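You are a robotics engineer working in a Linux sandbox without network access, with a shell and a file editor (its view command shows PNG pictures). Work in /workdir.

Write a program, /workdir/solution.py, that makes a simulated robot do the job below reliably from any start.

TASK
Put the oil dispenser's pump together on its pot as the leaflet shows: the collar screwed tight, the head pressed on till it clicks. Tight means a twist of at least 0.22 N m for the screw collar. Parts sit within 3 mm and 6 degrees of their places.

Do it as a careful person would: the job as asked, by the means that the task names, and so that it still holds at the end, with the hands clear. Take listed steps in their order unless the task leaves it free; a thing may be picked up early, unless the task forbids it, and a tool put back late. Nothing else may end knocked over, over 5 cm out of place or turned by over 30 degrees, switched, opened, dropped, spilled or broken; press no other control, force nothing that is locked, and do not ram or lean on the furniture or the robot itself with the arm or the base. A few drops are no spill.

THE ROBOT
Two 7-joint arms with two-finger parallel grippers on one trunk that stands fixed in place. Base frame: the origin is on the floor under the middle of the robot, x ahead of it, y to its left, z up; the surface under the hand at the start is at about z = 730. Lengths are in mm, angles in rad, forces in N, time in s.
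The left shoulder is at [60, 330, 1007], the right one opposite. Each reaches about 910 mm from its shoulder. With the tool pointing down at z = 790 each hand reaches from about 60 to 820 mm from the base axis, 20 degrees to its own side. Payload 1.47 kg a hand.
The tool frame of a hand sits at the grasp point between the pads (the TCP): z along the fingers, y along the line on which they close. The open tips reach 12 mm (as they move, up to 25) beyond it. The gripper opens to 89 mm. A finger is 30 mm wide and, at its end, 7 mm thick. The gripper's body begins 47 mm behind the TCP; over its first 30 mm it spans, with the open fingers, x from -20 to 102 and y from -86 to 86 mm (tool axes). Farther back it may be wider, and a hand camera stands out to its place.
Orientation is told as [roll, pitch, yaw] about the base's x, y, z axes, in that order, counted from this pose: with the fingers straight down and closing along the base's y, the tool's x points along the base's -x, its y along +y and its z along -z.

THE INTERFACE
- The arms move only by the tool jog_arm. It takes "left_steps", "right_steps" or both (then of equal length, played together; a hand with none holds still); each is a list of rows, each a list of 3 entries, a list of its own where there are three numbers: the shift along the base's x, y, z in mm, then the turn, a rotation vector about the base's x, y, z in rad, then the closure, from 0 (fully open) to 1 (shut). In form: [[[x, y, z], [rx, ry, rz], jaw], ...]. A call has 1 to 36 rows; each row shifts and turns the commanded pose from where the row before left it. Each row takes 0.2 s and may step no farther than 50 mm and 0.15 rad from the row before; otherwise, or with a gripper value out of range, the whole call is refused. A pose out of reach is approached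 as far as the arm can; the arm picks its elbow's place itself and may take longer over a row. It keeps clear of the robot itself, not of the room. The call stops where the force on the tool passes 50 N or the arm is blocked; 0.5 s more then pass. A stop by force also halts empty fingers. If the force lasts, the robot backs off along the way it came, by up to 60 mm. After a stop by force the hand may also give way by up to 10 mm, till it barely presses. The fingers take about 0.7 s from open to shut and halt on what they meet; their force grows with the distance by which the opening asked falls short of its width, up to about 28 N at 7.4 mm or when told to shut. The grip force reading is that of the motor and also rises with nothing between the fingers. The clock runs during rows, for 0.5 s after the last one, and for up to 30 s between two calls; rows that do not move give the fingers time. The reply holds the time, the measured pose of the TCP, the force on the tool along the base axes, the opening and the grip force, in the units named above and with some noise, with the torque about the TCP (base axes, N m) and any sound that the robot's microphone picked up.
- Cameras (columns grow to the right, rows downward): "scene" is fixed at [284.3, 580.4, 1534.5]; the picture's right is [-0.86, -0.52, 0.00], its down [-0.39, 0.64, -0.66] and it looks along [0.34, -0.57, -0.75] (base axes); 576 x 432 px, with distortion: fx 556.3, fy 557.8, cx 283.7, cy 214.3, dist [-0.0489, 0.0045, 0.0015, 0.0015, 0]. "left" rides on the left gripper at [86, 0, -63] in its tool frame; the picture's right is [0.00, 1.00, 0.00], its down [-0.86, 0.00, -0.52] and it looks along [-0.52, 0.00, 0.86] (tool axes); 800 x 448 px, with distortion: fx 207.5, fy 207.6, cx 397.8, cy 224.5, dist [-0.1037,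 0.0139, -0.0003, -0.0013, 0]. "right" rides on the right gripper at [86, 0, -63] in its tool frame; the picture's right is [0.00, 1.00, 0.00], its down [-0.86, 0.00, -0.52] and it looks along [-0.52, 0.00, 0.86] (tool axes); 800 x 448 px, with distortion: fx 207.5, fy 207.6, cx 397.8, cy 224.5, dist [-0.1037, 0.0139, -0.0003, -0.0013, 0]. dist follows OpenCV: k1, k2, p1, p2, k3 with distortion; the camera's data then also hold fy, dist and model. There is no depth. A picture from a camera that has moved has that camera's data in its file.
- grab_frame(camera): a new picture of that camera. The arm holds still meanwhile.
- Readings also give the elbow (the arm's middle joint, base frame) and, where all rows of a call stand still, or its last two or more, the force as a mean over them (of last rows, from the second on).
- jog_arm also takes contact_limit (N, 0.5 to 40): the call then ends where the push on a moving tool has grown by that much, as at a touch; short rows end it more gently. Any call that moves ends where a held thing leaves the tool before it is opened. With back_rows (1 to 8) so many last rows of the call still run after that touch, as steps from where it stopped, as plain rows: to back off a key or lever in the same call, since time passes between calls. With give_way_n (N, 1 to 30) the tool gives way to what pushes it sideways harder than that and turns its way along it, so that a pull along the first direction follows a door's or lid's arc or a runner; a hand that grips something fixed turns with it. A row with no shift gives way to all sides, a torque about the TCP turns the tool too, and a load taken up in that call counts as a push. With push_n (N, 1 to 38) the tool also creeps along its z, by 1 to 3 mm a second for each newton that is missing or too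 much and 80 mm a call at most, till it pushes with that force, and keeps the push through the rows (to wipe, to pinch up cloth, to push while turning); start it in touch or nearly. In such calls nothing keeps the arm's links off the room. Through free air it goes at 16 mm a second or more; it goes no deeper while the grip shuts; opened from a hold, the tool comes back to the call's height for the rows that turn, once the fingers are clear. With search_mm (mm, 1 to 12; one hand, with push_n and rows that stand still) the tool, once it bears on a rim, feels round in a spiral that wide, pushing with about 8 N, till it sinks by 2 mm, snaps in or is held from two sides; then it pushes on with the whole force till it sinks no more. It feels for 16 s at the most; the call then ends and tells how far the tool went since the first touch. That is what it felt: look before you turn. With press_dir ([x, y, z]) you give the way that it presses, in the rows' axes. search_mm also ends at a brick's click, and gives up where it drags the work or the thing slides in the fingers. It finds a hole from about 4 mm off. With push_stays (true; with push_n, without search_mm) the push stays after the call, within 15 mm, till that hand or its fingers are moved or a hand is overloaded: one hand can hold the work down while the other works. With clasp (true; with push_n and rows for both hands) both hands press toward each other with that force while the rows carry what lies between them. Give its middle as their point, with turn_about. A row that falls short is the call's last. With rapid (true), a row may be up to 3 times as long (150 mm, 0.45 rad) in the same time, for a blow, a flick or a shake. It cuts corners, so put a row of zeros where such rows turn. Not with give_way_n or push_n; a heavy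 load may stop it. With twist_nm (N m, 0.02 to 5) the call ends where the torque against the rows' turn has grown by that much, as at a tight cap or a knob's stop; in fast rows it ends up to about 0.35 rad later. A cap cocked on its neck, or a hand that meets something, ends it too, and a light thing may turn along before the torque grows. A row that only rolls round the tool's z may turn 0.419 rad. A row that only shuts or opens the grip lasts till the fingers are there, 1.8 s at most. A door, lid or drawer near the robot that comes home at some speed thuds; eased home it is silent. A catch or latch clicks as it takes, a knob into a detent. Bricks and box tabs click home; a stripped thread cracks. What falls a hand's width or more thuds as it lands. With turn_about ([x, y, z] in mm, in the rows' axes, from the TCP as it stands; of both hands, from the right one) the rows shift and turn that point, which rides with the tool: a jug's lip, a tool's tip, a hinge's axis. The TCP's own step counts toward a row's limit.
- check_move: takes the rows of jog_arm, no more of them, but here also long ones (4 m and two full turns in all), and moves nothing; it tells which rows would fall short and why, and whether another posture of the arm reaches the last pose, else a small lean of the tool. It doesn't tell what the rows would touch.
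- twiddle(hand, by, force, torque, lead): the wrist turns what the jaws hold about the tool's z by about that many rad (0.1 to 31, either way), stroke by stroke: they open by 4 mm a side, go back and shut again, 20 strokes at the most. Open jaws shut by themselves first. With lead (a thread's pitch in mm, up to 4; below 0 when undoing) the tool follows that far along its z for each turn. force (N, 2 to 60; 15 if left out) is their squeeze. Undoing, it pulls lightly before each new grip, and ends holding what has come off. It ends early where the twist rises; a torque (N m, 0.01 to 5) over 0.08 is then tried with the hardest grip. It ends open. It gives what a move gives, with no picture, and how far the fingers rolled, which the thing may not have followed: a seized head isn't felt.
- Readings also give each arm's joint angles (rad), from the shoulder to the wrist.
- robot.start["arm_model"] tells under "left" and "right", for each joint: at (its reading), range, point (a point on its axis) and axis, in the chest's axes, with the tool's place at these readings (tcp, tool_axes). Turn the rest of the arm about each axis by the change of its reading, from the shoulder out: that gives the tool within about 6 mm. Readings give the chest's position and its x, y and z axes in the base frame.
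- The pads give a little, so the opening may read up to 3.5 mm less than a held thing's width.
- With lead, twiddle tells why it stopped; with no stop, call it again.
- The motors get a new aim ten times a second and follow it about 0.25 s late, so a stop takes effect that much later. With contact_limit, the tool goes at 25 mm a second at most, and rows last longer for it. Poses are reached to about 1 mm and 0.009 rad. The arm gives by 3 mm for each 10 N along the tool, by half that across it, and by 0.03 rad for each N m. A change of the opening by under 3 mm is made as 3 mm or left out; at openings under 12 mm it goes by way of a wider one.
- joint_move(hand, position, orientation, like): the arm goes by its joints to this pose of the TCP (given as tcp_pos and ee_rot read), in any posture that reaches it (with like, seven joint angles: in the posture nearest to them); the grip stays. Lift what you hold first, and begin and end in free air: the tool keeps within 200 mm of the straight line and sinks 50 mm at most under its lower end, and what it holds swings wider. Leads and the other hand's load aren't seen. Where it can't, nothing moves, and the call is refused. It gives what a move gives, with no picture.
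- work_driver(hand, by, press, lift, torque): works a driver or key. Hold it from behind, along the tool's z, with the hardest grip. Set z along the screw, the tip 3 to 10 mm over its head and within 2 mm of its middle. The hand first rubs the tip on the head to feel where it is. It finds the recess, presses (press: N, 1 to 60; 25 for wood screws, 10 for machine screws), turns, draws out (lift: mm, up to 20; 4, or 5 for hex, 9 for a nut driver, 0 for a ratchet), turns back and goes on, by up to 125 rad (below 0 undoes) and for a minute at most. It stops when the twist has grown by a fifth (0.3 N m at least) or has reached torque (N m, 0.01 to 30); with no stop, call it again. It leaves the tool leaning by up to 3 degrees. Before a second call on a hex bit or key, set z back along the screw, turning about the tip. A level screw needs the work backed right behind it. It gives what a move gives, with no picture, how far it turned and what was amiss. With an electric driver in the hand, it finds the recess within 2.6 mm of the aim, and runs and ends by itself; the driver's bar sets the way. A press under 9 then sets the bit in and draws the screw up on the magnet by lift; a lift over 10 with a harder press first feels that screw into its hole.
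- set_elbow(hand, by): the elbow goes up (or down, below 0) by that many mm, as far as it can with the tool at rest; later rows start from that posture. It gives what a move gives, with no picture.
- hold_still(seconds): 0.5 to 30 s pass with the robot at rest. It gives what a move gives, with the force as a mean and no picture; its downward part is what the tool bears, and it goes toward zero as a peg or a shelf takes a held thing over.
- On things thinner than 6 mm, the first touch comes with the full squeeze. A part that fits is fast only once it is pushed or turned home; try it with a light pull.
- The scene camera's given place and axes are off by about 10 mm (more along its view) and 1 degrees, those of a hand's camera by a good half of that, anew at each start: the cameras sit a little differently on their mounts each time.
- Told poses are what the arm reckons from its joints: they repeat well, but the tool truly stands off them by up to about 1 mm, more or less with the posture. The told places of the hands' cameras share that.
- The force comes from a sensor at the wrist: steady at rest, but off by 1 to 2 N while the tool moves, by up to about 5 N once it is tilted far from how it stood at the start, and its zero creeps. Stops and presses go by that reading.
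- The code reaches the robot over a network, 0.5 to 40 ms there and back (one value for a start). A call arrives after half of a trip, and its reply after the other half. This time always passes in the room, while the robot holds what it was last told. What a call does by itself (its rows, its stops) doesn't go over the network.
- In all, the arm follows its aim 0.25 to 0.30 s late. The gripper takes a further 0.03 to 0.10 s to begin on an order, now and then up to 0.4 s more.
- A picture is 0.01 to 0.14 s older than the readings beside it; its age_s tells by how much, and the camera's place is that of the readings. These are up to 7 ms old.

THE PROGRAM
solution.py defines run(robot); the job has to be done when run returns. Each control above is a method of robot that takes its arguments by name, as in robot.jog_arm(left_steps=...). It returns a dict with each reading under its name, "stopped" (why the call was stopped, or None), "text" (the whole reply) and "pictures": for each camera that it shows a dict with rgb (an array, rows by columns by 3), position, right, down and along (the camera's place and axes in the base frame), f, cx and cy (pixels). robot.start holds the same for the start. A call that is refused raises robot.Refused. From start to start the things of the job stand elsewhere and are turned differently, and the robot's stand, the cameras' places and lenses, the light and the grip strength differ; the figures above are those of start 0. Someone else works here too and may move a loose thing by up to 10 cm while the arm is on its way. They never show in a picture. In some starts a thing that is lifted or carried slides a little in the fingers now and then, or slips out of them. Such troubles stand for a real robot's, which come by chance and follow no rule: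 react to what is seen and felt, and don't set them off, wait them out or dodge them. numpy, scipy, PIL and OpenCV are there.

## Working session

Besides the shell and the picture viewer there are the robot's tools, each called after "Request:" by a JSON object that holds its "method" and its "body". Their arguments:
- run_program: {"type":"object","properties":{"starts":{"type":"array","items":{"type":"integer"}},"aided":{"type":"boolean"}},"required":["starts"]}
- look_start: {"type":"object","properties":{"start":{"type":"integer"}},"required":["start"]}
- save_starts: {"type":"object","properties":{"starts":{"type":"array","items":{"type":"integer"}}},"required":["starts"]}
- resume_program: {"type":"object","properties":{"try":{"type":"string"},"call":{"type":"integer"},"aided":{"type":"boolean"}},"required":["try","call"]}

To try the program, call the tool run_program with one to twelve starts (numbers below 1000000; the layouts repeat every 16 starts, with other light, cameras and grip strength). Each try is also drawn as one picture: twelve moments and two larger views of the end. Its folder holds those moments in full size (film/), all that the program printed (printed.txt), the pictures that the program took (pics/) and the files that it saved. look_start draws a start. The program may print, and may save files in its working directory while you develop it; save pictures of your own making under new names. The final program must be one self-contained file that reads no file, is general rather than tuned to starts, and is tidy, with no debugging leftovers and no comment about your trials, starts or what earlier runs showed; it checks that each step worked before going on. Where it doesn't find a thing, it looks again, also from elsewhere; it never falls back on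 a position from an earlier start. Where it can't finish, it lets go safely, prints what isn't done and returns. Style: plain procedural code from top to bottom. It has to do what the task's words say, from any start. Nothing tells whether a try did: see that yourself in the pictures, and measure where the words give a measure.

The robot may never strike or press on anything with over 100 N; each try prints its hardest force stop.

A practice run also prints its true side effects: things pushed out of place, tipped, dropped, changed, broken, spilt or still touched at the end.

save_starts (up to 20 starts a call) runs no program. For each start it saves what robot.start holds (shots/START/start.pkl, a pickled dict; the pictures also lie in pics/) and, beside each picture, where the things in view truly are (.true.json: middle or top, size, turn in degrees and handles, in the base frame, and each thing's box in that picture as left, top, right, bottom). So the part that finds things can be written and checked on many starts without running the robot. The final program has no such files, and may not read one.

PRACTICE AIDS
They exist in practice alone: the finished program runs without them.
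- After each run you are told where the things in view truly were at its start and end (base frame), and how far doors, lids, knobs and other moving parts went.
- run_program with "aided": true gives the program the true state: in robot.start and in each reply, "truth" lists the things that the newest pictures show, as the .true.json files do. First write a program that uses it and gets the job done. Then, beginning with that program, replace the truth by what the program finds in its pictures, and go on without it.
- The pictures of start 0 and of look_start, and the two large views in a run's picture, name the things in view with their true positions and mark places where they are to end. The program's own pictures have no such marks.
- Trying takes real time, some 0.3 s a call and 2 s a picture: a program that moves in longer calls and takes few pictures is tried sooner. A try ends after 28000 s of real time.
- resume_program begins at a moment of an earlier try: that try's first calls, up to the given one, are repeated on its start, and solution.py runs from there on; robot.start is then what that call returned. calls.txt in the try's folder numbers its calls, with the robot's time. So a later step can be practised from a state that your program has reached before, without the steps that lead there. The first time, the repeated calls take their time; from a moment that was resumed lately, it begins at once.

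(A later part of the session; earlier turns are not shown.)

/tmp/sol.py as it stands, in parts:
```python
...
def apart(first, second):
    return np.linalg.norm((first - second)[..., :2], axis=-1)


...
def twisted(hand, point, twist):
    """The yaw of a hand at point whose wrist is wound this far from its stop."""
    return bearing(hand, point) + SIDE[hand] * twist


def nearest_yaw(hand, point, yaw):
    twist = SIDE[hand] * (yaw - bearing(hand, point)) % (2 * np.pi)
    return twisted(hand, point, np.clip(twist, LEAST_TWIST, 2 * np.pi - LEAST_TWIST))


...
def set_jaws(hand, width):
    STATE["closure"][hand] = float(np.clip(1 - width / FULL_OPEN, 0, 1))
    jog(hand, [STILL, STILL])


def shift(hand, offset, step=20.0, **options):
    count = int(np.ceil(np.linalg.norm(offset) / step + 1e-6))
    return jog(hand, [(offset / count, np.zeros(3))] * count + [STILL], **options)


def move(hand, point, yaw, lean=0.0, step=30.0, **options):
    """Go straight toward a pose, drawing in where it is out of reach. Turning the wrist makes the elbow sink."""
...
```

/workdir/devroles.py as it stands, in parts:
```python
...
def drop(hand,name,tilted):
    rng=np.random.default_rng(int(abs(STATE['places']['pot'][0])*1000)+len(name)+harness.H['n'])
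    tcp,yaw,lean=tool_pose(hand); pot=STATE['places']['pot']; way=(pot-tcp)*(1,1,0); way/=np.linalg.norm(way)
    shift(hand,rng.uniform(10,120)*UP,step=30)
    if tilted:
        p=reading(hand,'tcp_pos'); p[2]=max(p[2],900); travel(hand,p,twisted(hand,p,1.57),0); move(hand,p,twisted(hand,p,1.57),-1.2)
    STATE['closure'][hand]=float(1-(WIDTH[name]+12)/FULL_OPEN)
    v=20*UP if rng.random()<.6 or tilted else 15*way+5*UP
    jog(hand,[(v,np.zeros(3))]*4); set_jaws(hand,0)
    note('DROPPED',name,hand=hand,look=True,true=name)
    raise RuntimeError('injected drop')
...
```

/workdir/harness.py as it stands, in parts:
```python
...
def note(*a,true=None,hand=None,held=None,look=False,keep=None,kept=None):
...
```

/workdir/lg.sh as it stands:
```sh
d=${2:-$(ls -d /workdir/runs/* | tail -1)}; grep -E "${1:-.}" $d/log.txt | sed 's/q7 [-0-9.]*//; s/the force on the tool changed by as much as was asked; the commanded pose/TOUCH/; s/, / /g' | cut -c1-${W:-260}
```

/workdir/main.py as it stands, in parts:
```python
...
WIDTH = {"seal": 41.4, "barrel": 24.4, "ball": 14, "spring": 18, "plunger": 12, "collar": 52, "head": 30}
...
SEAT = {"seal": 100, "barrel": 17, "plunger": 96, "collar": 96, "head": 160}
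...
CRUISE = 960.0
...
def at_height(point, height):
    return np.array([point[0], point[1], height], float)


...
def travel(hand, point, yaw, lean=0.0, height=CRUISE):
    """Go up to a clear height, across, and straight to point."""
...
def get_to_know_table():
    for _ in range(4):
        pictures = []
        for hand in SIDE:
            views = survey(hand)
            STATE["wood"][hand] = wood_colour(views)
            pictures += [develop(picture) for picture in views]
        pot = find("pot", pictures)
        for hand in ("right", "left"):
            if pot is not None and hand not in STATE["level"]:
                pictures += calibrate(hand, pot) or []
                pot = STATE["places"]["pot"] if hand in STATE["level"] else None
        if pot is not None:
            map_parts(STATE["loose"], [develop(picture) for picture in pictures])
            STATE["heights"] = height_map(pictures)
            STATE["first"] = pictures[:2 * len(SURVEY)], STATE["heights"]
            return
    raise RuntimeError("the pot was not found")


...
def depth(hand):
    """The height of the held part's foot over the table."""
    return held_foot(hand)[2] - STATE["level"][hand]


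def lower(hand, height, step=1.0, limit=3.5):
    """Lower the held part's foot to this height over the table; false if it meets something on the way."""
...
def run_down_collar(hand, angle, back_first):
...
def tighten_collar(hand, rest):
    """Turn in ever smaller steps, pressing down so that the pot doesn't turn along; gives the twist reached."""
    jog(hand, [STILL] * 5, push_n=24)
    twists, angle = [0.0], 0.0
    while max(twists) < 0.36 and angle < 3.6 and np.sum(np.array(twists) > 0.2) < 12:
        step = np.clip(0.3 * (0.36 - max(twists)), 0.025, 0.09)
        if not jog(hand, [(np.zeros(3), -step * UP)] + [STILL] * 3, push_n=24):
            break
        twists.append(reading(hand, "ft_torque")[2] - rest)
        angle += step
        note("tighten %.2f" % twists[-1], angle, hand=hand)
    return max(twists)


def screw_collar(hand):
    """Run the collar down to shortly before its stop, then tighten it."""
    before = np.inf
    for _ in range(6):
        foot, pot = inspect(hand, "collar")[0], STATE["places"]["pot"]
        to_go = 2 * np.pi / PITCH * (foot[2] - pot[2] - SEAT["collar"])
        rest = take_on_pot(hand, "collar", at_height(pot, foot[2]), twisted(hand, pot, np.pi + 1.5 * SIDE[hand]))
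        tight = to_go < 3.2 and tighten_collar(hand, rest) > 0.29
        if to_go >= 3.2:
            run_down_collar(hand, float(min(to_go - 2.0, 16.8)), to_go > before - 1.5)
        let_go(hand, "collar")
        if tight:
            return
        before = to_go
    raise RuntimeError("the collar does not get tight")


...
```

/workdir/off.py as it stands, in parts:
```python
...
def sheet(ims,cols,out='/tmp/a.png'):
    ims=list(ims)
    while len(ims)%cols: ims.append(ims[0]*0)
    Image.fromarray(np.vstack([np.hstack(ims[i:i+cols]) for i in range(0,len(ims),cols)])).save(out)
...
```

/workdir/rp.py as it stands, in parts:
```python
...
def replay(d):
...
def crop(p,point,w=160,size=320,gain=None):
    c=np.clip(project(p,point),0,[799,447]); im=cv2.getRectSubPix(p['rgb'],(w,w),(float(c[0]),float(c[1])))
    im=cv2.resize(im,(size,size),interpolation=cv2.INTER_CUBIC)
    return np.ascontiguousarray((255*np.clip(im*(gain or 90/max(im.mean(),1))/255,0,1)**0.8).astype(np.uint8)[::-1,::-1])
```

```bash
cd /workdir; cat > col.sh <<'E'
for d in "$@"; do grep -q "twiddle" $d/log.txt && echo "$(basename $d) rolled $(grep -o "fingers rolled: [-0-9.]*" $d/log.txt | awk '{s+=$3} END{print s}') $(grep -c "wrist rose" $d/log.txt) | $(grep -E "inspect collar" $d/log.txt | sed -E 's/.*collar \[ *[-0-9.]+ +[-0-9.]+ +([0-9.]+) *\].*/\1/' | tr '\n' ' ') | $(grep -E "tighten" $d/log.txt | awk '{printf "%s ", substr($3,length($3)-2); a=$4} END{print "angle",a}')"; done
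E
sh col.sh runs/029*; for s in 105 106 108; do echo == $s; W=200 ./lg.sh "SETBACK|pose|rescue|set down|stood|END|plan head|MOVED|left the tool|inspect head|spout" runs/029_start$s; done
```

```text
029_start103 rolled 15.447 0 | 104.33 97.28 95.85  | .01 .00 .00 .03 .02 .03 .01 .04 .02 .04 .00 .04 .03 .06 .04 .02 .05 .05 .04 .05 .02 .09 .03 .05 .05 .02 .09 .02 .10 .08 .09 .08 .10 .09 .12 .10 .10 .09 .09 .10 .07 .26 .44 angle 3.55
029_start105 rolled 16.809 0 | 105.21 97.31 96.3  | .00 .02 .03 .03 .02 .04 .03 .03 .04 .03 .01 .04 .02 .03 .02 .03 .04 .02 .02 .03 .03 .03 .10 .26 .41 angle 2.18
029_start106 rolled 16.599 0 | 104.87 96.72 95.99  | .03 .02 .02 .02 .03 .03 .00 .03 .03 .02 .04 .01 .04 .03 .04 .05 .04 .06 .05 .05 .03 .04 .06 .05 .05 .18 .08 .61 angle 2.45
029_start107 rolled 16.809 0 | 105.3 96.62 96.23  | .04 .03 .04 .03 .04 .04 .03 .04 .03 .05 .07 .05 .06 .07 .06 .06 .05 .08 .08 .07 .07 .07 .09 .26 .41 angle 2.13
029_start108 rolled 18.222 0 | 105.36 97.63 96.61 96.28  | .04 .04 .04 .04 .03 .04 .04 .08 .29 .32 .29 .32 .31 .27 .26 .32 .14 .63 angle 1.03
029_start109 rolled 16.791 0 | 105.56 97.38 96.19  | .02 .03 .03 .01 .02 .02 .02 .02 .02 .01 .02 .03 .03 .00 .03 .03 .03 .04 .04 .05 .05 .03 .07 .11 .22 .21 .49 angle 2.32
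029_start110 rolled 16.809 0 | 105.75 96.66 96.26  | .02 .03 .00 .03 .03 .02 .05 .03 .01 .04 .04 .02 .05 .04 .05 .08 .08 .06 .09 .07 .09 .10 .11 .27 .46 angle 2.12
== 105
#205 rescue ball (16.53 right -3.40 -0.30 12 740.82 -135.60 765.39) room,contact,fall,undone,station (5.74 5 0.00 0.00 13.00)
#225   MOVED valve ball [735.0 -135.0 972.0] -> [466.0 -135.0 737.0] tilt 9
#224 set down [-0.62  0.32  2.16] -0.30 -0.30 | r F[ 0.   0.  -0.1] T[0. 0. 0.] op13.1 | TRUE [ 466. -135.  729.] yaw -22 tilt 9 inhand err [-1.53  0.51  0.04]
#229 stood | r F[ 0.  -0.1  0.1] T[0.02 0.01 0.  ] op41.9 | TRUE [ 469. -135.  726.] yaw -24 tilt 34
#294 pose ball 1.00 [ 467.9  -134.47  730.  ] [0. 0. 1.] [1. 0. 0.] | TRUE [ 469. -135.  726.] yaw -24 tilt 34
#540 plan head (-30.79 -21.99 right -5.91 0.09)
#572 plan head (-13.64 -7.69 right -5.91 0.09)
#572 rescue head (22.43 right -0.52 0.20 30 749.20 -359.43 759.63) room,contact,fall,undone,station (7.96 19 1.40 0.00 12.00)
#599   MOVED pump head [787.0 -358.0 983.0] -> [508.0 -129.0 743.0] tilt 0
#598 set down [ 0.21 -0.47 -0.26] 0.20 0.20 | r F[-0.2  0.2  0.2] T[-0.01 -0.04  0.03] op29.6 | TRUE [ 481. -129.  730.] yaw 90 tilt 0 inhand err [-0.82  0.38  0.26]
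#603 stood | r F[0.  0.1 0. ] T[0.   0.02 0.01] op59.5 | TRUE [ 480. -129.  730.] yaw 90 tilt 0
#663 pose head 0.79 [ 480.29 -128.77  730.48] [0. 0. 1.] [1. 0. 0.] | TRUE [ 480. -129.  730.] yaw 90 tilt 0
#663 plan head (14.92 44.37 right 0.03 0.00)
#730 inspect head [  0.12  -0.72 159.01] [-0.01  0.01  1.  ] support 0.49 | TRUE [636.9  -82.35 890.  ] yaw -95 tilt 0
#730 spout -96.07 | TRUE [636.9  -82.35 890.  ] yaw -95 tilt 0
#755 inspect head [ -0.09  -0.88 158.93] [-0.01 -0.    1.  ] support 0.47 | TRUE [636.98 -82.94 890.  ] yaw -92 tilt 0
#755 spout -93.02 | TRUE [636.98 -82.94 890.  ] yaw -92 tilt 0
END calls 756 pics 181 real 2019 sim 1202.3 {'jog_arm': 1571 'set_elbow': 44 'grab_frame': 152 'twiddle': 171} cpu 62
== 106
#256 rescue spring (22.98 right -2.88 -0.30 18 727.97 -12.25 777.35) room,contact,fall,undone,station (8.04 26 0.00 0.00 25.00)
#283   MOVED pump spring [731.0 -12.0 977.0] -> [468.0 4.0 755.0] tilt 0
#282 set down [ 0.41 -0.54 -0.66] -0.30 -0.30 | r F[ 0.5 -0.1  0.2] T[0.   0.08 0.02] op17.9 | TRUE [468.   4. 730.] yaw -84 tilt 0 inhand err [0.84 0.21 0.1 ]
#287 stood | r F[ 0.2 -0.1 -0.2] T[0.03 0.02 0.  ] op48.0 | TRUE [468.   4. 730.] yaw -83 tilt 0
#347 pose spring 1.00 [467.37   3.26 730.  ] [0. 0. 1.] [1. 0. 0.] | TRUE [468.   4. 730.] yaw -83 tilt 0
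#567 plan head (-20.82 -10.22 right -5.61 0.09)
#598 plan head (10.92 21.61 right -0.31 0.09)
#628   jog_arm t=987 ['stopped in row 5 (right hand): the held thing left the tool; the commanded pose is now the measured one']
#629   MOVED pump head [732.0 -254.0 743.0] -> [765.0 -138.0 740.0] tilt 90
#628 SETBACK the right arm was stopped (stopped in row 5 (right hand): the held thing left the tool; the commanded pose is now the measured one) | r F[0.  0.2 0.3] T[-0.02 -0.01  0.  ] op0.0 | TRUE [ 
#691 pose head 0.73 [ 772.6  -167.    747.26] [ 0.75  0.65 -0.09] [-0.66  0.73 -0.17] | TRUE [ 744.62 -155.71  718.  ] yaw 131 tilt 90
#691 rescue head (-13.95 right -5.57 0.35 30 767.07 -171.79 764.55) room,contact,fall,undone,station (2.62 13 1.01 1.57 10.00)
#713   MOVED pump head [765.0 -138.0 976.0] -> [534.0 -294.0 742.0] tilt 85
#712 set down [0.07 0.76 1.71] 0.44 0.44 | r F[0.1 0.  0.9] T[0.07 0.04 0.  ] op29.4 | TRUE [ 513.02 -277.01  719.  ] yaw 51 tilt 85 inhand err [21.28 13.35 21.26]
#717 stood | r F[ 0.1 -0.6  0.5] T[0.12 0.01 0.  ] op59.5 | TRUE [ 524.32 -268.79  718.  ] yaw 21 tilt 90
#779 pose head 0.76 [ 504.35 -291.69  746.1 ] [ 0.36 -0.93 -0.03] [ 0.92  0.36 -0.18] | TRUE [ 524.32 -268.79  718.  ] yaw 21 tilt 90
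#779 rescue head (-7.41 right -4.35 0.35 30 503.81 -290.29 771.15) room,contact,fall,undone,station (-1.89 5 27.87 0.02 0.00)
#796 set down [ 0.88 -0.07  3.81] -1.25 -1.25 | r F[-0.5 -1.2  1.3] T[0.13 0.06 0.15] op29.1 | TRUE [469.94   4.93 759.  ] yaw 132 tilt 2 inhand err [ 1.23 -1.45 -0.2 ]
#802   MOVED pump head [490.0 23.0 772.0] -> [492.0 20.0 743.0] tilt 0
#801 stood | r F[ 0.2 -0.7  0.3] T[0.07 0.01 0.06] op60.5 | TRUE [471.02   3.01 730.  ] yaw 129 tilt 0
#868 pose head 0.86 [471.01   3.17 730.74] [-0.  0.  1.] [0.78 0.63 0.  ] | TRUE [471.02   3.01 730.  ] yaw 129 tilt 0
#868 plan head (14.92 26.57 right 0.26 0.00)
#889   MOVED pump head [492.0 20.0 743.0] -> [434.0 22.0 743.0] tilt 0
#889 SETBACK the head is not where it was | r F[ 0.2 -0.5  0.7] T[ 0.07 -0.01  0.01] op44.5 | TRUE [414.91   2.91 730.  ] yaw 135 tilt 0
#951 pose head 0.88 [415.32   3.21 730.76] [0. 0. 1.] [0.71 0.71 0.  ] | TRUE [414.91   2.91 730.  ] yaw 135 tilt 0
#951 plan head (14.92 71.04 right 0.33 0.00)
#1018 inspect head [  0.15   0.1  159.69] [-0.02 -0.02  1.  ] support 0.50 | TRUE [623.67 -53.78 888.  ] yaw -81 tilt 1
#1018 spout -81.52 | TRUE [623.67 -53.78 888.  ] yaw -81 tilt 1
END calls 1019 pics 249 real 2435 sim 1577.7 {'jog_arm': 1892 'set_elbow': 49 'grab_frame': 198 'twiddle': 181} cpu 84
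== 108
#207 rescue ball (15.04 right -5.24 0.45 12 734.15 -23.84 760.37) room,contact,fall,undone,station (2.41 10 5.48 0.00 5.00)
#229   MOVED valve ball [736.0 -21.0 976.0] -> [404.0 -327.0 738.0] tilt 11
#228 set down [0.07 0.26 0.38] 0.45 0.45 | r F[ 0.8  0.2 -0.2] T[-0.04  0.11 -0.05] op13.9 | TRUE [ 404. -327.  730.] yaw -84 tilt 11 inhand err [ 0.01  0.14 -1.78]
#233 stood | r F[ 0.6  0.  -0.7] T[-0.05  0.09 -0.05] op42.0 | TRUE [ 404. -327.  728.] yaw -84 tilt 12
#294 pose ball 1.00 [ 402.92 -328.29  730.  ] [0. 0. 1.] [1. 0. 0.] | TRUE [ 404. -327.  728.] yaw -84 tilt 12
#553 plan head (-3.80 -1.41 right -5.62 0.00)
#585 plan head (11.43 17.69 right -5.62 0.00)
#650 inspect head [  0.26  -0.45 159.75] [-0.02  0.    1.  ] support 0.55 | TRUE [550.96  -5.41 889.  ] yaw -93 tilt 1
#650 spout -93.03 | TRUE [550.96  -5.41 889.  ] yaw -93 tilt 1
END calls 656 pics 154 real 1879 sim 1067.2 {'jog_arm': 1387 'set_elbow': 34 'grab_frame': 128 'twiddle': 253} cpu 53
```

```bash
cd /workdir && for d in runs/029*; do echo == $d; awk '/plan barrel/{f=1} /put barrel/{f=0} f&&/lower/' $d/log.txt | sed -E 's/ +/ /g; s/ T\[.*//' | cut -c1-90; done; for d in runs/029*; do echo $d $(awk '/ plan /{n=$3} /peck/{c[n]++} END{for(k in c) printf "%s:%d ",k,c[k]}' $d/log.txt); done
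```

```text
== runs/029_start103
#252 lower 84 depth 98.8 [ 0.52 -0.53 98.96] | r F[-0.2 -0.1 0.2]
#257 lower 84 depth 83.7 [ 0.52 0.47 83.86] | r F[-0.2 -0.4 0. ]
#258 lower 27 depth 25.6 [ 0.45 0.04 25.76] | r F[-1. -2.5 0.4]
#259 lower 8 depth 17.8 [ 1.12 0.67 17.96] | r F[-0.5 -0.6 -0.2]
== runs/029_start105
#164 lower 84 depth 83.8 [ 0.24 0.22 83.94] | r F[ 0. -0.1 -0.3]
#165 lower 27 depth 26.6 [ 0.44 0.22 26.74] | r F[-0.1 0. 0. ]
#166 lower 8 depth 17.3 [ 1. 0.49 17.44] | r F[ 0.1 -0.2 0.6]
== runs/029_start106
#169 lower 84 depth 98.3 [ 0.54 0.25 98.55] | r F[ 0.2 -0.1 0.5]
#174 lower 84 depth 83.1 [ 1.1 0.24 83.35] | r F[-0.2 -1.9 -0.5]
#175 lower 27 depth 27.6 [ 0.96 0.24 27.85] | r F[-0.8 -3.6 0. ]
#176 lower 8 depth 17.0 [ 0.94 1.03 17.26] | r F[ 0.5 -1.2 -0.2]
== runs/029_start107
#169 lower 84 depth 83.5 [-0.05 0.16 83.6 ] | l F[-0.1 -0.2 -0.2]
#170 lower 27 depth 26.8 [ 0.89 0.12 26.9 ] | l F[ 2.4 -0.7 0.1]
#171 lower 8 depth 17.3 [ 0.49 0.15 17.4 ] | l F[ 1.3 -0.3 0.4]
== runs/029_start108
#162 lower 84 depth 99.0 [ 0.28 -0.26 99.13] | l F[0.5 0.3 0.3]
#167 lower 84 depth 83.4 [ 1.28 0.24 83.53] | l F[-0.1 0.6 0.1]
#168 lower 27 depth 25.5 [ 1.48 0.04 25.63] | l F[0.1 0.1 0.2]
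#169 lower 8 depth 18.0 [ 1.46 -0.21 18.13] | l F[0.2 0.3 0.4]
== runs/029_start109
#169 lower 84 depth 98.9 [ 0.62 0.38 99.12] | l F[ 0.7 -0.2 0. ]
#174 lower 84 depth 84.2 [ 0.32 -0.62 84.42] | l F[ 1. 0.8 -0.5]
#175 lower 27 depth 26.9 [ 0.72 -0.42 27.12] | l F[1.4 2.5 0.5]
#176 lower 8 depth 18.2 [ 0.77 -0.67 18.42] | l F[1. 2.8 0.6]
== runs/029_start110
#161 lower 84 depth 99.0 [ 0.75 0.39 99.09] | l F[ 0.4 -0.3 0.9]
#166 lower 84 depth 82.8 [ 0.67 -0.18 82.89] | l F[0.2 0.2 0.3]
#167 lower 27 depth 27.3 [ 0.57 0.22 27.39] | l F[0.1 0. 0.1]
#168 lower 8 depth 17.7 [ 1.27 -0.28 17.79] | l F[0. 0.1 1. ]
runs/029_start103 barrel:2 ball:1 plunger:1 spring:1 seal:1 head:1 collar:3
runs/029_start105 barrel:1 ball:1 plunger:1 spring:1 seal:1 head:1 collar:2
runs/029_start106 barrel:2 ball:1 plunger:1 spring:1 seal:1 head:1 collar:2
runs/029_start107 barrel:1 ball:1 plunger:1 spring:1 seal:4 head:1 collar:2
runs/029_start108 barrel:2 ball:1 plunger:1 spring:1 seal:1 head:1 collar:2
runs/029_start109 barrel:2 ball:1 plunger:1 spring:1 seal:1 head:1 collar:2
runs/029_start110 barrel:2 ball:1 plunger:5 spring:1 seal:1 head:1 collar:2
```

```bash
cd /workdir && python - <<'E'
s=open('main.py').read()
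def rep(a,b):
    global s
    assert s.count(a)==1,a
    s=s.replace(a,b)
rep('''        for _ in range(4):
            if depth(hand) > SEAT[name] + 12:
                lower(hand, SEAT[name] + 10, step=2.5, limit=6)
''','''        for limit in (6, 10, 14, 18):
            if depth(hand) > SEAT[name] + 12:
                lower(hand, SEAT[name] + 8, step=2.5, limit=limit)
''')
rep('''np.sum(np.array(twists) > 0.2) < 12:
        step = np.clip(0.3 * (0.36 - max(twists)), 0.025, 0.09)
''','''np.sum(np.array(twists) > 0.2) < 16:
        step = 0.07 if max(twists) < 0.14 else 0.02
''')
rep('''        tight = to_go < 3.2 and tighten_collar(hand, rest) > 0.29
        if to_go >= 3.2:
            run_down_collar(hand, float(min(to_go - 2.0, 16.8)), to_go > before - 1.5)
''','''        tight = to_go < 4.5 and tighten_collar(hand, rest) > 0.29
        if to_go >= 4.5:
            run_down_collar(hand, float(min(to_go - 1.5, 17.2)), to_go > before - 1.5)
''')
open('main.py','w').write(s)
s=open('devroles.py').read()
a=s.index("    shift(hand,rng.uniform(10,120)"); b=s.index("    note('DROPPED'")
s=s[:a]+'''    far=apart(pot,tcp); p=at_height(tcp,CRUISE); travel(hand,p,yaw,lean)
    p=p+way*max(far-90,0)*rng.uniform(0,1); move(hand,p,nearest_yaw(hand,p,yaw),lean)
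    if tilted: travel(hand,p,twisted(hand,p,1.57),0); move(hand,p,twisted(hand,p,1.57),-rng.uniform(.3,1.2))
    STATE['closure'][hand]=float(1-(WIDTH[name]+12)/FULL_OPEN)
    jog(hand,[(rng.uniform(10,30)*way,np.zeros(3))]*4); set_jaws(hand,0)
'''+s[b:]
open('devroles.py','w').write(s)
E
printf 'drop barrel,ball\ndrop plunger,collar\ndrop spring,head\ndrop seal,plunger\ndrop barrel!,spring!\ndrop ball,plunger!\n' > roles.txt
```

```text
(no output)
```

Request:
{"method": "run_program", "body": {"starts": [111,112,113,114,115,116], "aided": true}}

```text
start 111: the program ran to its end; ended at 1356 s after 924 calls; force stops 0; side effects: none; picture: runs/030_start111/film.png
truly, at the start (base frame, mm): dispenser pot middle [590.0, 57.0, 784.0], turned -98.0 degrees; neck seal middle [571.0, -204.0, 736.0], turned -20.0 degrees; pump barrel middle [410.0, 188.0, 785.0], turned 63.0 degrees; valve ball middle [457.0, -178.0, 737.0], turned 82.0 degrees; pump spring middle [694.0, 134.0, 755.0], turned 16.0 degrees; pump plunger middle [601.0, 202.0, 773.0], turned -94.0 degrees; screw collar middle [408.0, -112.0, 748.0], turned 76.0 degrees; pump head middle [449.0, 54.0, 743.0], turned 111.0 degrees; ball rest middle [496.0, -80.0, 734.0], turned 90.0 degrees; drying block middle [601.0, 202.0, 743.0], turned -94.0 degrees; strainer cover middle [606.0, -330.0, 777.0], turned 90.0 degrees; new mesh middle [536.0, -380.0, 761.0], turned 90.0 degrees; clogged mesh middle [686.0, -330.0, 761.0], turned 90.0 degrees; thumb nut middle [486.0, -440.0, 738.0], turned 90.0 degrees; leaflet middle [836.0, -15.0, 863.0], turned -94.0 degrees; mesh retainer middle [656.0, -420.0, 737.0], turned 90.0 degrees
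truly, at the end (base frame, mm): dispenser pot middle [590.0, 57.0, 784.0], turned -98.0 degrees; pump plunger middle [589.0, 58.0, 863.0], turned 168.0 degrees; screw collar middle [590.0, 57.0, 844.0], turned 100.0 degrees; pump head middle [562.0, 61.0, 903.0], turned -98.0 degrees; thumb nut middle [486.0, -440.0, 738.0], turned 90.0 degrees; new mesh middle [536.0, -380.0, 761.0], turned 90.0 degrees; strainer cover middle [606.0, -330.0, 777.0], turned 90.0 degrees; drying block middle [601.0, 202.0, 743.0], turned -94.0 degrees
Looking again: the seal has slid in the fingers.
Looking again: injected drop.
Looking again: injected drop.
Looking again: the head has slid in the fingers.
The pump is together.

start 112: the program ran to its end; ended at 1628 s after 1056 calls; force stops 0; side effects: none; picture: runs/030_start112/film.png
truly, at the start (base frame, mm): dispenser pot middle [560.0, 92.0, 784.0], turned -96.0 degrees; neck seal middle [414.0, 129.0, 736.0], turned -118.0 degrees; pump barrel middle [700.0, 90.0, 785.0], turned 73.0 degrees; valve ball middle [709.0, -4.0, 737.0], turned 124.0 degrees; pump spring middle [392.0, 13.0, 755.0], turned 52.0 degrees; pump plunger middle [589.0, 270.0, 773.0], turned -104.0 degrees; screw collar middle [598.0, -47.0, 748.0], turned -77.0 degrees; pump head middle [453.0, -125.0, 743.0], turned 19.0 degrees; strainer cover middle [606.0, -280.0, 777.0], turned 90.0 degrees; ball rest middle [496.0, -30.0, 734.0], turned 90.0 degrees; new mesh middle [536.0, -330.0, 761.0], turned 90.0 degrees; drying block middle [589.0, 270.0, 743.0], turned -104.0 degrees; thumb nut middle [486.0, -390.0, 738.0], turned 90.0 degrees; clogged mesh middle [686.0, -280.0, 761.0], turned 90.0 degrees; mesh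 retainer middle [656.0, -370.0, 737.0], turned 90.0 degrees
truly, at the end (base frame, mm): dispenser pot middle [559.0, 91.0, 784.0], turned -97.0 degrees; pump plunger middle [559.0, 91.0, 863.0], turned 148.0 degrees; screw collar middle [559.0, 91.0, 844.0], turned -149.0 degrees; pump head middle [531.0, 94.0, 902.0], turned -95.0 degrees; thumb nut middle [486.0, -390.0, 738.0], turned 90.0 degrees; new mesh middle [536.0, -330.0, 761.0], turned 90.0 degrees; strainer cover middle [606.0, -280.0, 777.0], turned 90.0 degrees; drying block middle [588.0, 270.0, 743.0], turned -104.0 degrees
Looking again: the seal is not where it was.
Looking again: injected drop.
Looking again: injected drop.
The pump is together.

start 113: the program ran to its end; ended at 1431 s after 969 calls; force stops 0; side effects: none; picture: runs/030_start113/film.png
truly, at the start (base frame, mm): dispenser pot middle [553.0, -107.0, 784.0], turned -95.0 degrees; neck seal middle [390.0, -214.0, 736.0], turned 35.0 degrees; pump barrel middle [570.0, 129.0, 785.0], turned 85.0 degrees; valve ball middle [587.0, -291.0, 737.0], turned -144.0 degrees; pump spring middle [692.0, -168.0, 755.0], turned 111.0 degrees; pump plunger middle [574.0, 35.0, 773.0], turned -78.0 degrees; screw collar middle [409.0, -128.0, 748.0], turned -152.0 degrees; pump head middle [565.0, -379.0, 743.0], turned 34.0 degrees; drying block middle [574.0, 35.0, 743.0], turned -78.0 degrees; ball rest middle [496.0, -230.0, 734.0], turned 90.0 degrees; strainer cover middle [606.0, -480.0, 777.0], turned 90.0 degrees; new mesh middle [536.0, -530.0, 761.0], turned 90.0 degrees; small coconut oil bottle middle [406.0, 487.0, 788.0], turned -110.0 degrees; small coconut oil bottle middle [486.0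, 487.0, 788.0], turned -90.0 degrees
truly, at the end (base frame, mm): dispenser pot middle [555.0, -104.0, 784.0], turned -96.0 degrees; pump plunger middle [555.0, -105.0, 863.0], turned 179.0 degrees; screw collar middle [555.0, -104.0, 844.0], turned -166.0 degrees; pump head middle [528.0, -102.0, 903.0], turned -95.0 degrees; small coconut oil bottle middle [406.0, 487.0, 788.0], turned -110.0 degrees; small coconut oil bottle middle [486.0, 487.0, 788.0], turned -90.0 degrees; small coconut oil bottle middle [566.0, 487.0, 788.0], turned -70.0 degrees; new mesh middle [536.0, -530.0, 761.0], turned 90.0 degrees; green price rail middle [506.0, 558.0, 756.0], turned 0.0 degrees; ball rest middle [494.0, -230.0, 734.0], turned 91.0 degrees; strainer cover middle [606.0, -480.0, 777.0], turned 90.0 degrees; sign board middle [506.0, 600.0, 769.0], turned 0.0 degrees; thumb nut middle [486.0, -590.0, 738.0], turned 90.0 degrees; board holder middle [506.0, 600.0, 742.0], turned -90.0 degrees
Looking again: injected drop.
Looking again: something is in the way to the spring.
Looking again: the collar is not where it was.
Looking again: injected drop.
The pump is together.

start 114: the program ran to its end; ended at 1662 s after 1086 calls; force stops 0; side effects: none; picture: runs/030_start114/film.png
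truly, at the start (base frame, mm): dispenser pot middle [569.0, 65.0, 784.0], turned -91.0 degrees; neck seal middle [679.0, -239.0, 736.0], turned 60.0 degrees; pump barrel middle [448.0, 77.0, 785.0], turned 142.0 degrees; pump spring middle [422.0, 187.0, 755.0], turned 133.0 degrees; pump plunger middle [600.0, 222.0, 773.0], turned -99.0 degrees; screw collar middle [380.0, -72.0, 748.0], turned 102.0 degrees; pump head middle [511.0, -236.0, 743.0], turned -30.0 degrees; ball rest middle [496.0, -80.0, 734.0], turned 90.0 degrees; strainer cover middle [606.0, -330.0, 777.0], turned 90.0 degrees; drying block middle [600.0, 222.0, 743.0], turned -99.0 degrees; new mesh middle [536.0, -380.0, 761.0], turned 90.0 degrees; thumb nut middle [486.0, -440.0, 738.0], turned 90.0 degrees; clogged mesh middle [686.0, -330.0, 761.0], turned 90.0 degrees
truly, at the end (base frame, mm): dispenser pot middle [569.0, 65.0, 784.0], turned -91.0 degrees; neck seal middle [570.0, 65.0, 836.0], turned 155.0 degrees; pump barrel middle [524.0, 145.0, 747.0], turned 155.0 degrees; valve ball middle [668.0, 131.0, 737.0], turned 47.0 degrees; pump spring middle [422.0, 187.0, 755.0], turned 133.0 degrees; pump plunger middle [600.0, 222.0, 773.0], turned -99.0 degrees; screw collar middle [380.0, -72.0, 748.0], turned 102.0 degrees; pump head middle [511.0, -236.0, 743.0], turned -30.0 degrees; thumb nut middle [486.0, -440.0, 738.0], turned 90.0 degrees; new mesh middle [536.0, -380.0, 761.0], turned 90.0 degrees; strainer cover middle [606.0, -330.0, 777.0], turned 90.0 degrees; small coconut oil bottle middle [406.0, 637.0, 788.0], turned -110.0 degrees; small coconut oil bottle middle [486.0, 637.0, 788.0], turned -90.0 degrees; drying block middle [600.0, 222.0, 743.0], turned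 -99.0 degrees; small coconut oil bottle middle [566.0, 637.0, 788.0], turned -70.0 degrees
Looking again: injected drop.
Looking again: something is in the way to the barrel.
Looking again: something is in the way to the barrel.
Looking again: something is in the way to the barrel.
Looking again: something is in the way to the barrel.
Looking again: something is in the way to the barrel.
Looking again: something is in the way to the barrel.
Looking again: something is in the way to the barrel.
Looking again: something is in the way to the barrel.
Looking again: something is in the way to the barrel.
Looking again: something is in the way to the barrel.
Looking again: something is in the way to the barrel.
Looking again: something is in the way to the barrel.
Looking again: something is in the way to the barrel.
Not done: the barrel could not be put in. Still to be put in: barrel, ball, spring, plunger, collar, head.

start 115: the program ran to its end; ended at 1370 s after 897 calls; force stops 0; side effects: none; picture: runs/030_start115/film.png
truly, at the start (base frame, mm): dispenser pot middle [636.0, 44.0, 784.0], turned 2.0 degrees; neck seal middle [439.0, -202.0, 736.0], turned -21.0 degrees; pump barrel middle [598.0, 277.0, 785.0], turned 70.0 degrees; valve ball middle [613.0, -72.0, 737.0], turned -104.0 degrees; pump spring middle [687.0, 245.0, 755.0], turned -157.0 degrees; pump plunger middle [649.0, 179.0, 773.0], turned -91.0 degrees; screw collar middle [485.0, 102.0, 748.0], turned -151.0 degrees; pump head middle [380.0, 10.0, 743.0], turned -128.0 degrees; ball rest middle [546.0, -80.0, 734.0], turned 90.0 degrees; drying block middle [649.0, 179.0, 743.0], turned -91.0 degrees
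truly, at the end (base frame, mm): dispenser pot middle [638.0, 43.0, 784.0], turned 2.0 degrees; pump plunger middle [638.0, 43.0, 863.0], turned -137.0 degrees; screw collar middle [638.0, 43.0, 844.0], turned -150.0 degrees; pump head middle [639.0, 16.0, 903.0], turned 2.0 degrees; thumb nut middle [536.0, -440.0, 738.0], turned 90.0 degrees; new mesh middle [586.0, -380.0, 761.0], turned 90.0 degrees; small coconut oil bottle middle [456.0, 637.0, 788.0], turned -110.0 degrees; strainer cover middle [656.0, -330.0, 777.0], turned 90.0 degrees; small coconut oil bottle middle [536.0, 637.0, 788.0], turned -90.0 degrees
Looking again: injected drop.
Looking again: injected drop.
The pump is together.

start 116: the program ran to its end; ended at 1549 s after 1046 calls; force stops 0; side effects: none; picture: runs/030_start116/film.png
truly, at the start (base frame, mm): dispenser pot middle [438.0, -51.0, 784.0], turned 105.0 degrees; neck seal middle [740.0, -147.0, 736.0], turned -71.0 degrees; pump barrel middle [641.0, 153.0, 785.0], turned 55.0 degrees; valve ball middle [625.0, -239.0, 737.0], turned 94.0 degrees; pump spring middle [644.0, -171.0, 755.0], turned -68.0 degrees; pump plunger middle [640.0, 60.0, 773.0], turned -96.0 degrees; screw collar middle [581.0, -41.0, 748.0], turned -83.0 degrees; pump head middle [656.0, -362.0, 743.0], turned 86.0 degrees; drying block middle [640.0, 60.0, 743.0], turned -96.0 degrees; ball rest middle [546.0, -180.0, 734.0], turned 90.0 degrees; strainer cover middle [656.0, -430.0, 777.0], turned 90.0 degrees; new mesh middle [586.0, -480.0, 761.0], turned 90.0 degrees
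truly, at the end (base frame, mm): dispenser pot middle [439.0, -50.0, 784.0], turned 105.0 degrees; neck seal middle [439.0, -50.0, 836.0], turned -56.0 degrees; pump barrel middle [439.0, -50.0, 802.0], turned 32.0 degrees; pump plunger middle [439.0, -50.0, 863.0], turned -80.0 degrees; screw collar middle [439.0, -50.0, 844.0], turned 93.0 degrees; pump head middle [466.0, -44.0, 902.0], turned 104.0 degrees; small coconut oil bottle middle [456.0, 537.0, 788.0], turned -110.0 degrees; small coconut oil bottle middle [536.0, 537.0, 788.0], turned -90.0 degrees; new mesh middle [586.0, -480.0, 761.0], turned 90.0 degrees; thumb nut middle [536.0, -540.0, 738.0], turned 90.0 degrees; strainer cover middle [656.0, -430.0, 777.0], turned 90.0 degrees; small coconut oil bottle middle [616.0, 537.0, 788.0], turned -70.0 degrees; ball rest middle [546.0, -180.0, 734.0], turned 90.0 degrees; green price rail middle [556.0, 608.0, 756.0], turned 0.0 degrees; sign board middle [556.0, 650.0, 769.0], turned 0.0 degrees
Looking again: injected drop.
Looking again: the fingers missed the plunger.
Looking again: something is in the way to the plunger.
Looking again: injected drop.
The pump is together.
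```

```bash
cd /workdir; sh col.sh runs/030* | sed -E 's/\| (\.0[0-9] )+/| .. /'; W=200 ./lg.sh "DROPPED|SETBACK|pose|rescue|END" runs/030_start114 | head -12; W=330 ./lg.sh "TOUCH|changed" runs/030_start114 | head -3
```

```text
030_start111 rolled 17.175 0 | 105.16 96.62 96.07  | .. .14 .46 angle 1.82
030_start112 rolled 17.175 0 | 105.65 97.21 96.32  | .. .20 .27 .22 .14 .13 .37 angle 1.85
030_start113 rolled 16.335 0 | 104.51 96.35 95.95  | .. .17 .25 .26 .33 .32 .48 angle 2.69
030_start115 rolled 16.284 0 | 104.48 96.64 95.82  | .. .11 .26 .32 .45 angle 2.70
030_start116 rolled 17.175 0 | 105.71 97.04 96.09  | .. .23 .30 .31 .32 .36 angle 1.90
#172 DROPPED barrel | l F[ 1.   0.5 -1.5] T[-0.2   0.18 -0.08] op0.0 | TRUE [524. 145. 717.] yaw 155 tilt 85
#173 SETBACK injected drop | l F[ 1.   0.5 -1.5] T[-0.2   0.18 -0.08] op0.0 | TRUE [524. 145. 717.] yaw 155 tilt 85
#232 pose barrel 0.61 [489.57 103.17 740.69] [0.64 0.76 0.11] [ 0.43 -0.47  0.77] | TRUE [524. 145. 717.] yaw 155 tilt 85
#232 rescue barrel (-15.00 left 4.01 0.35 24.40 559.25 185.58 778.07) room,contact,fall,undone,station (-5.66 4 0.00 0.00 110.00)
#241 SETBACK something is in the way to the barrel | l F[ 0.1  0.5 -0.1] T[-0.08  0.02  0.  ] op38.4 | TRUE [524. 145. 717.] yaw 155 tilt 85
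#304 pose barrel 0.61 [489.29 103.7  740.5 ] [0.65 0.75 0.09] [-0.74  0.65 -0.17] | TRUE [524. 145. 717.] yaw 155 tilt 85
#304 rescue barrel (-22.57 left 4.00 0.35 24.40 558.80 184.49 771.24) room,contact,fall,undone,station (-9.77 15 0.00 0.01 99.00)
#311 SETBACK something is in the way to the barrel | l F[ 0.3 -0.1  0. ] T[ 0.02  0.04 -0.02] op38.8 | TRUE [524. 145. 717.] yaw 155 tilt 85
#376 pose barrel 0.61 [489.29 103.7  740.5 ] [0.65 0.75 0.09] [-0.74  0.65 -0.17] | TRUE [524. 145. 717.] yaw 155 tilt 85
#376 rescue barrel (-22.57 left 4.00 0.35 24.40 558.80 184.49 771.24) room,contact,fall,undone,station (-9.77 15 0.00 0.01 99.00)
#385 SETBACK something is in the way to the barrel | l F[-0.1 -0.5 -0.2] T[ 0.07 -0.01 -0.01] op38.0 | TRUE [524. 145. 717.] yaw 155 tilt 85
#448 pose barrel 0.58 [487.46 104.99 741.96] [0.68 0.73 0.05] [ 0.07 -0.14  0.99] | TRUE [524. 145. 717.] yaw 155 tilt 85
```

```bash
cd /workdir && cat > /tmp/v7.py <<'E'
from rp import *
import builtins; builtins.note=lambda *a,**k:None
P=replay('030_start114'); ks=[k for k in sorted(P.meta) if 200<k<=241]
sheet([crop(P[k],np.array([524,145,745.]),260,400) for k in ks[-8:]],4)
E
python /tmp/v7.py; grep -n "^23[3-9]\|^24[01]" runs/030_start114/joints.txt | cut -c1-90
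```

```text
165:233 l [540.  42. 960.] [ 0.   -0.   -1.04] [ 0.71  0.31 -0.19  1.68  0.06  1.16  2.6 ]
166:234 l [568. 196. 960.] [ 0.   -0.35 -2.27] [ 0.27  0.34 -0.16  1.62  0.35  1.4   0.88]
167:235 l [568. 196. 960.] [ 0.   -0.35 -2.27] [ 0.27  0.34 -0.16  1.62  0.35  1.4   0.88]
168:236 l [568. 195. 815.] [ 0.   -0.35 -2.27] [ 0.26  0.51 -0.13  1.8   0.41  1.07  0.76]
169:237 l [568. 196. 816.] [ 0.   -0.35 -2.27] [ 0.26  0.51 -0.13  1.8   0.41  1.07  0.76]
170:238 l [568. 195. 815.] [ 0.   -0.35 -2.27] [ 0.26  0.51 -0.13  1.8   0.41  1.07  0.76]
171:239 l [567. 196. 814.] [ 0.   -0.35 -2.27] [ 0.26  0.51 -0.13  1.8   0.41  1.06  0.76]
172:240 l [560. 188. 784.] [ 0.   -0.35 -2.27] [ 0.27  0.55 -0.12  1.84  0.43  0.99  0.75]
173:241 l [564. 193. 802.] [ 0.   -0.35 -2.27] [ 0.26  0.52 -0.12  1.82  0.42  1.03  0.76]
```

View /tmp/a.png

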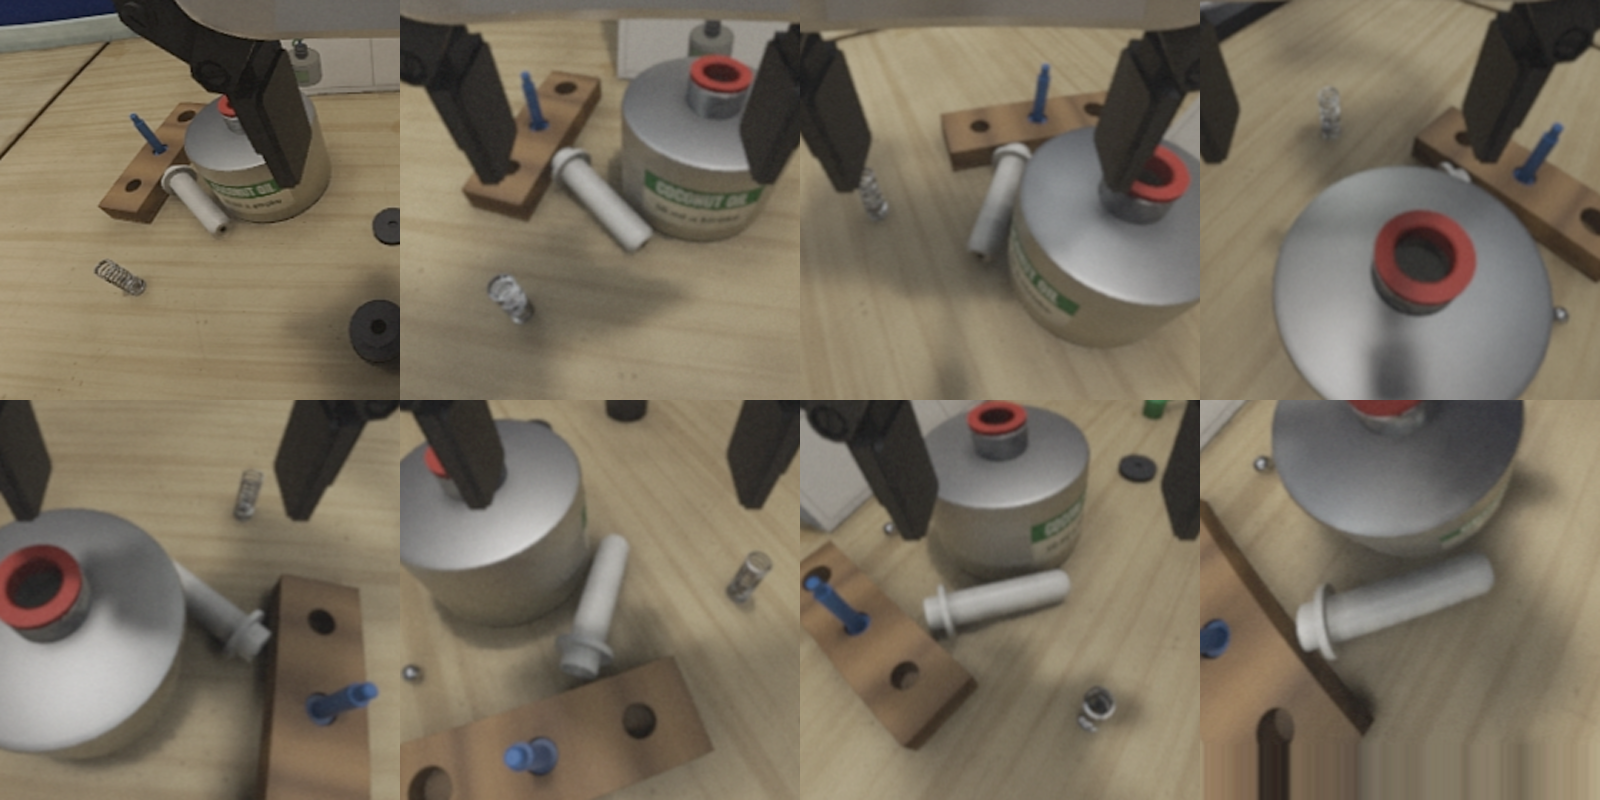

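```bash
cd /workdir && for s in 113 116; do echo == $s; W=185 ./lg.sh "DROPPED|SETBACK|pose|rescue|stood|END" runs/030_start$s | sed -E 's/\| [lr] F\[[^|]*//; s/room,contact,fall,undone,station//'; done; for s in 111 112 115; do W=185 ./lg.sh "DROPPED|rescue|END" runs/030_start$s | sed -E 's/\| [lr] F\[[^|]*//; s/room,contact,fall,undone,station//' | cut -c1-120; done
```

```text
== 113
#267 DROPPED spring | TRUE [ 529. -212.  726.] yaw -6 tilt 90
#268 SETBACK injected drop | TRUE [ 529. -212.  726.] yaw -6 tilt 90
#328 pose spring 0.50 [ 525.53 -237.02  739.64] [ 0.1   0.99 -0.01] [ 0.97 -0.1  -0.24] | TRUE [ 529. -212.  726.] yaw -6 tilt 90
#328 rescue spring (11.39 right -4.81 0.35 18 526.24 -230.08 761.50)  (-0.50 18 0.00 0.02 35.00)
#334 SETBACK something is in the way to the spring | TRUE [ 529. -212.  726.] yaw -5 tilt 90
#400 pose spring 0.47 [ 525.03 -236.37  739.37] [ 0.11  0.99 -0.01] [ 0.98 -0.11  0.19] | TRUE [ 529. -212.  726.] yaw -5 tilt 90
#400 rescue spring (12.78 right -4.82 0.35 18 529.70 -194.65 761.03)  (2.45 16 18.37 0.03 0.00)
#430 stood | TRUE(old) [ 404. -328.  745.] yaw 113 tilt 180
#492 pose spring 1.00 [ 402.49 -327.8   730.  ] [0. 0. 1.] [1. 0. 0.] | TRUE(old) [ 404. -328.  745.] yaw 113 tilt 180
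#596 SETBACK the collar is not where it was | TRUE [421. -64. 730.] yaw -155 tilt 0
#656 pose collar 0.83 [420.6  -64.05 730.52] [ 0. -0.  1.] [ 0.73 -0.68 -0.  ] | TRUE [421. -64. 730.] yaw -155 tilt 0
#840 DROPPED head | TRUE [ 564.53 -334.    730.  ] yaw 1 tilt 0
#841 SETBACK injected drop | TRUE [ 564.53 -334.    730.  ] yaw 1 tilt 0
#902 pose head 0.85 [ 563.71 -333.81  730.52] [0. 0. 1.] [ 0.02 -1.    0.  ] | TRUE [ 564.53 -334.    730.  ] yaw 1 tilt 0
END calls 969 pics 237 real 2779 sim 1431.1 {'jog_arm': 2206 'set_elbow': 56 'grab_frame': 191 'twiddle': 230} cpu 75
== 116
#287 DROPPED plunger | TRUE [547. -54. 724.] yaw 2 tilt 94
#288 SETBACK injected drop | TRUE [547. -54. 724.] yaw 2 tilt 94
#350 pose plunger 0.74 [546.57 -17.88 739.86] [ 0.01 -1.   -0.06] [-0.63 -0.05  0.77] | TRUE [547. -54. 724.] yaw 2 tilt 94
#350 rescue plunger (-0.15 right -4.70 0.45 8 547.35 -91.84 760.66)  (-1.86 5 0.00 0.01 73.00)
#364 SETBACK the fingers missed the plunger | TRUE [535. -50. 723.] yaw -170 tilt 94
#429 pose plunger 0.82 [529.68 -13.34 740.38] [ 0.13 -0.99 -0.08] [-0.72 -0.15  0.68] | TRUE [535. -50. 723.] yaw -170 tilt 94
#429 rescue plunger (-17.16 right -4.58 0.45 8 538.51 -78.66 760.74)  (-7.14 7 0.00 0.03 65.00)
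#437 SETBACK something is in the way to the plunger | TRUE [535. -50. 723.] yaw -170 tilt 94
#503 pose plunger 0.81 [529.7  -12.98 740.43] [ 0.14 -0.99 -0.07] [-0.89 -0.15  0.43] | TRUE [535. -50. 723.] yaw -170 tilt 94
#503 rescue plunger (-11.61 right -4.58 0.45 8 539.25 -82.25 760.85)  (-5.57 7 0.00 0.01 69.00)
#531 stood | TRUE [ 439. -261.  730.] yaw -29 tilt 0
#591 pose plunger 1.00 [ 440.48 -260.46  736.  ] [0. 0. 1.] [1. 0. 0.] | TRUE [ 439. -261.  730.] yaw -29 tilt 0
#661 DROPPED collar | TRUE [546. -56. 727.] yaw 131 tilt 97
#662 SETBACK injected drop | TRUE [546. -56. 727.] yaw 131 tilt 97
#724 pose collar 0.63 [540.39 -38.51 758.23] [ 0.21 -0.97 -0.16] [-0.61  0.   -0.79] | TRUE [546. -56. 727.] yaw 131 tilt 97
#724 rescue collar (6.42 right -4.50 0.55 49.00 550.69 -86.54 766.09)  (-0.30 5 0.00 0.02 30.00)
#748 stood | TRUE [ 441. -261.  730.] yaw 82 tilt 0
#809 pose collar 0.78 [ 440.47 -261.04  730.55] [0. 0. 1.] [-0.96  0.27  0.  ] | TRUE [ 441. -261.  730.] yaw 82 tilt 0
END calls 1046 pics 262 real 2858 sim 1549.5 {'jog_arm': 2222 'set_elbow': 53 'grab_frame': 208 'twiddle': 270} cpu 89
#267 DROPPED barrel | TRUE [479. 138. 730.] yaw 63 tilt 0
#418 DROPPED ball | TRUE [ 460. -172.  727.] yaw 83 tilt 22
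END calls 924 pics 233 real 2451 sim 1355.7 {'jog_arm': 1866 'set_elbow': 56 'grab_frame': 193 'twiddle': 240} cpu 75
#181 DROPPED seal | TRUE [394. 208. 730.] yaw 114 tilt 180
#243 rescue seal (-15.00 left 5.37 0.55 30 393.03 209.65 764.80)  (2.75 5 10.80 1.34 0.00)
#561 DROPPED plunger | TRUE [598. 319. 723.] yaw 53 tilt 122
#624 rescue plunger (-8.14 left 1.42 -0.30 12 600.42 335.16 768.58)  (10.58 20 0.07 1.59 39.00)
#718 rescue plunger (18.06 left 1.00 0.55 12 386.26 159.65 762.44)  (8.46 8 0.00 0.00 44.00)
END calls 1056 pics 263 real 2933 sim 1627.8 {'jog_arm': 2237 'set_elbow': 69 'grab_frame': 221 'twiddle': 286} cpu 103
#198 DROPPED ball | TRUE [616. -43. 728.] yaw -105 tilt 13
#291 rescue ball (19.62 right -4.97 0.00 12 614.88 -51.42 757.34)  (7.81 11 4.50 0.00 7.00)
#496 DROPPED plunger | TRUE [633. 143. 727.] yaw -102 tilt 55
#559 rescue plunger (21.47 left 5.20 0.00 12 625.59 156.28 786.17)  (3.26 21 0.00 0.03 44.00)
END calls 897 pics 222 real 2473 sim 1369.5 {'jog_arm': 1944 'grab_frame': 183 'set_elbow': 45 'twiddle': 215} cpu 73
```

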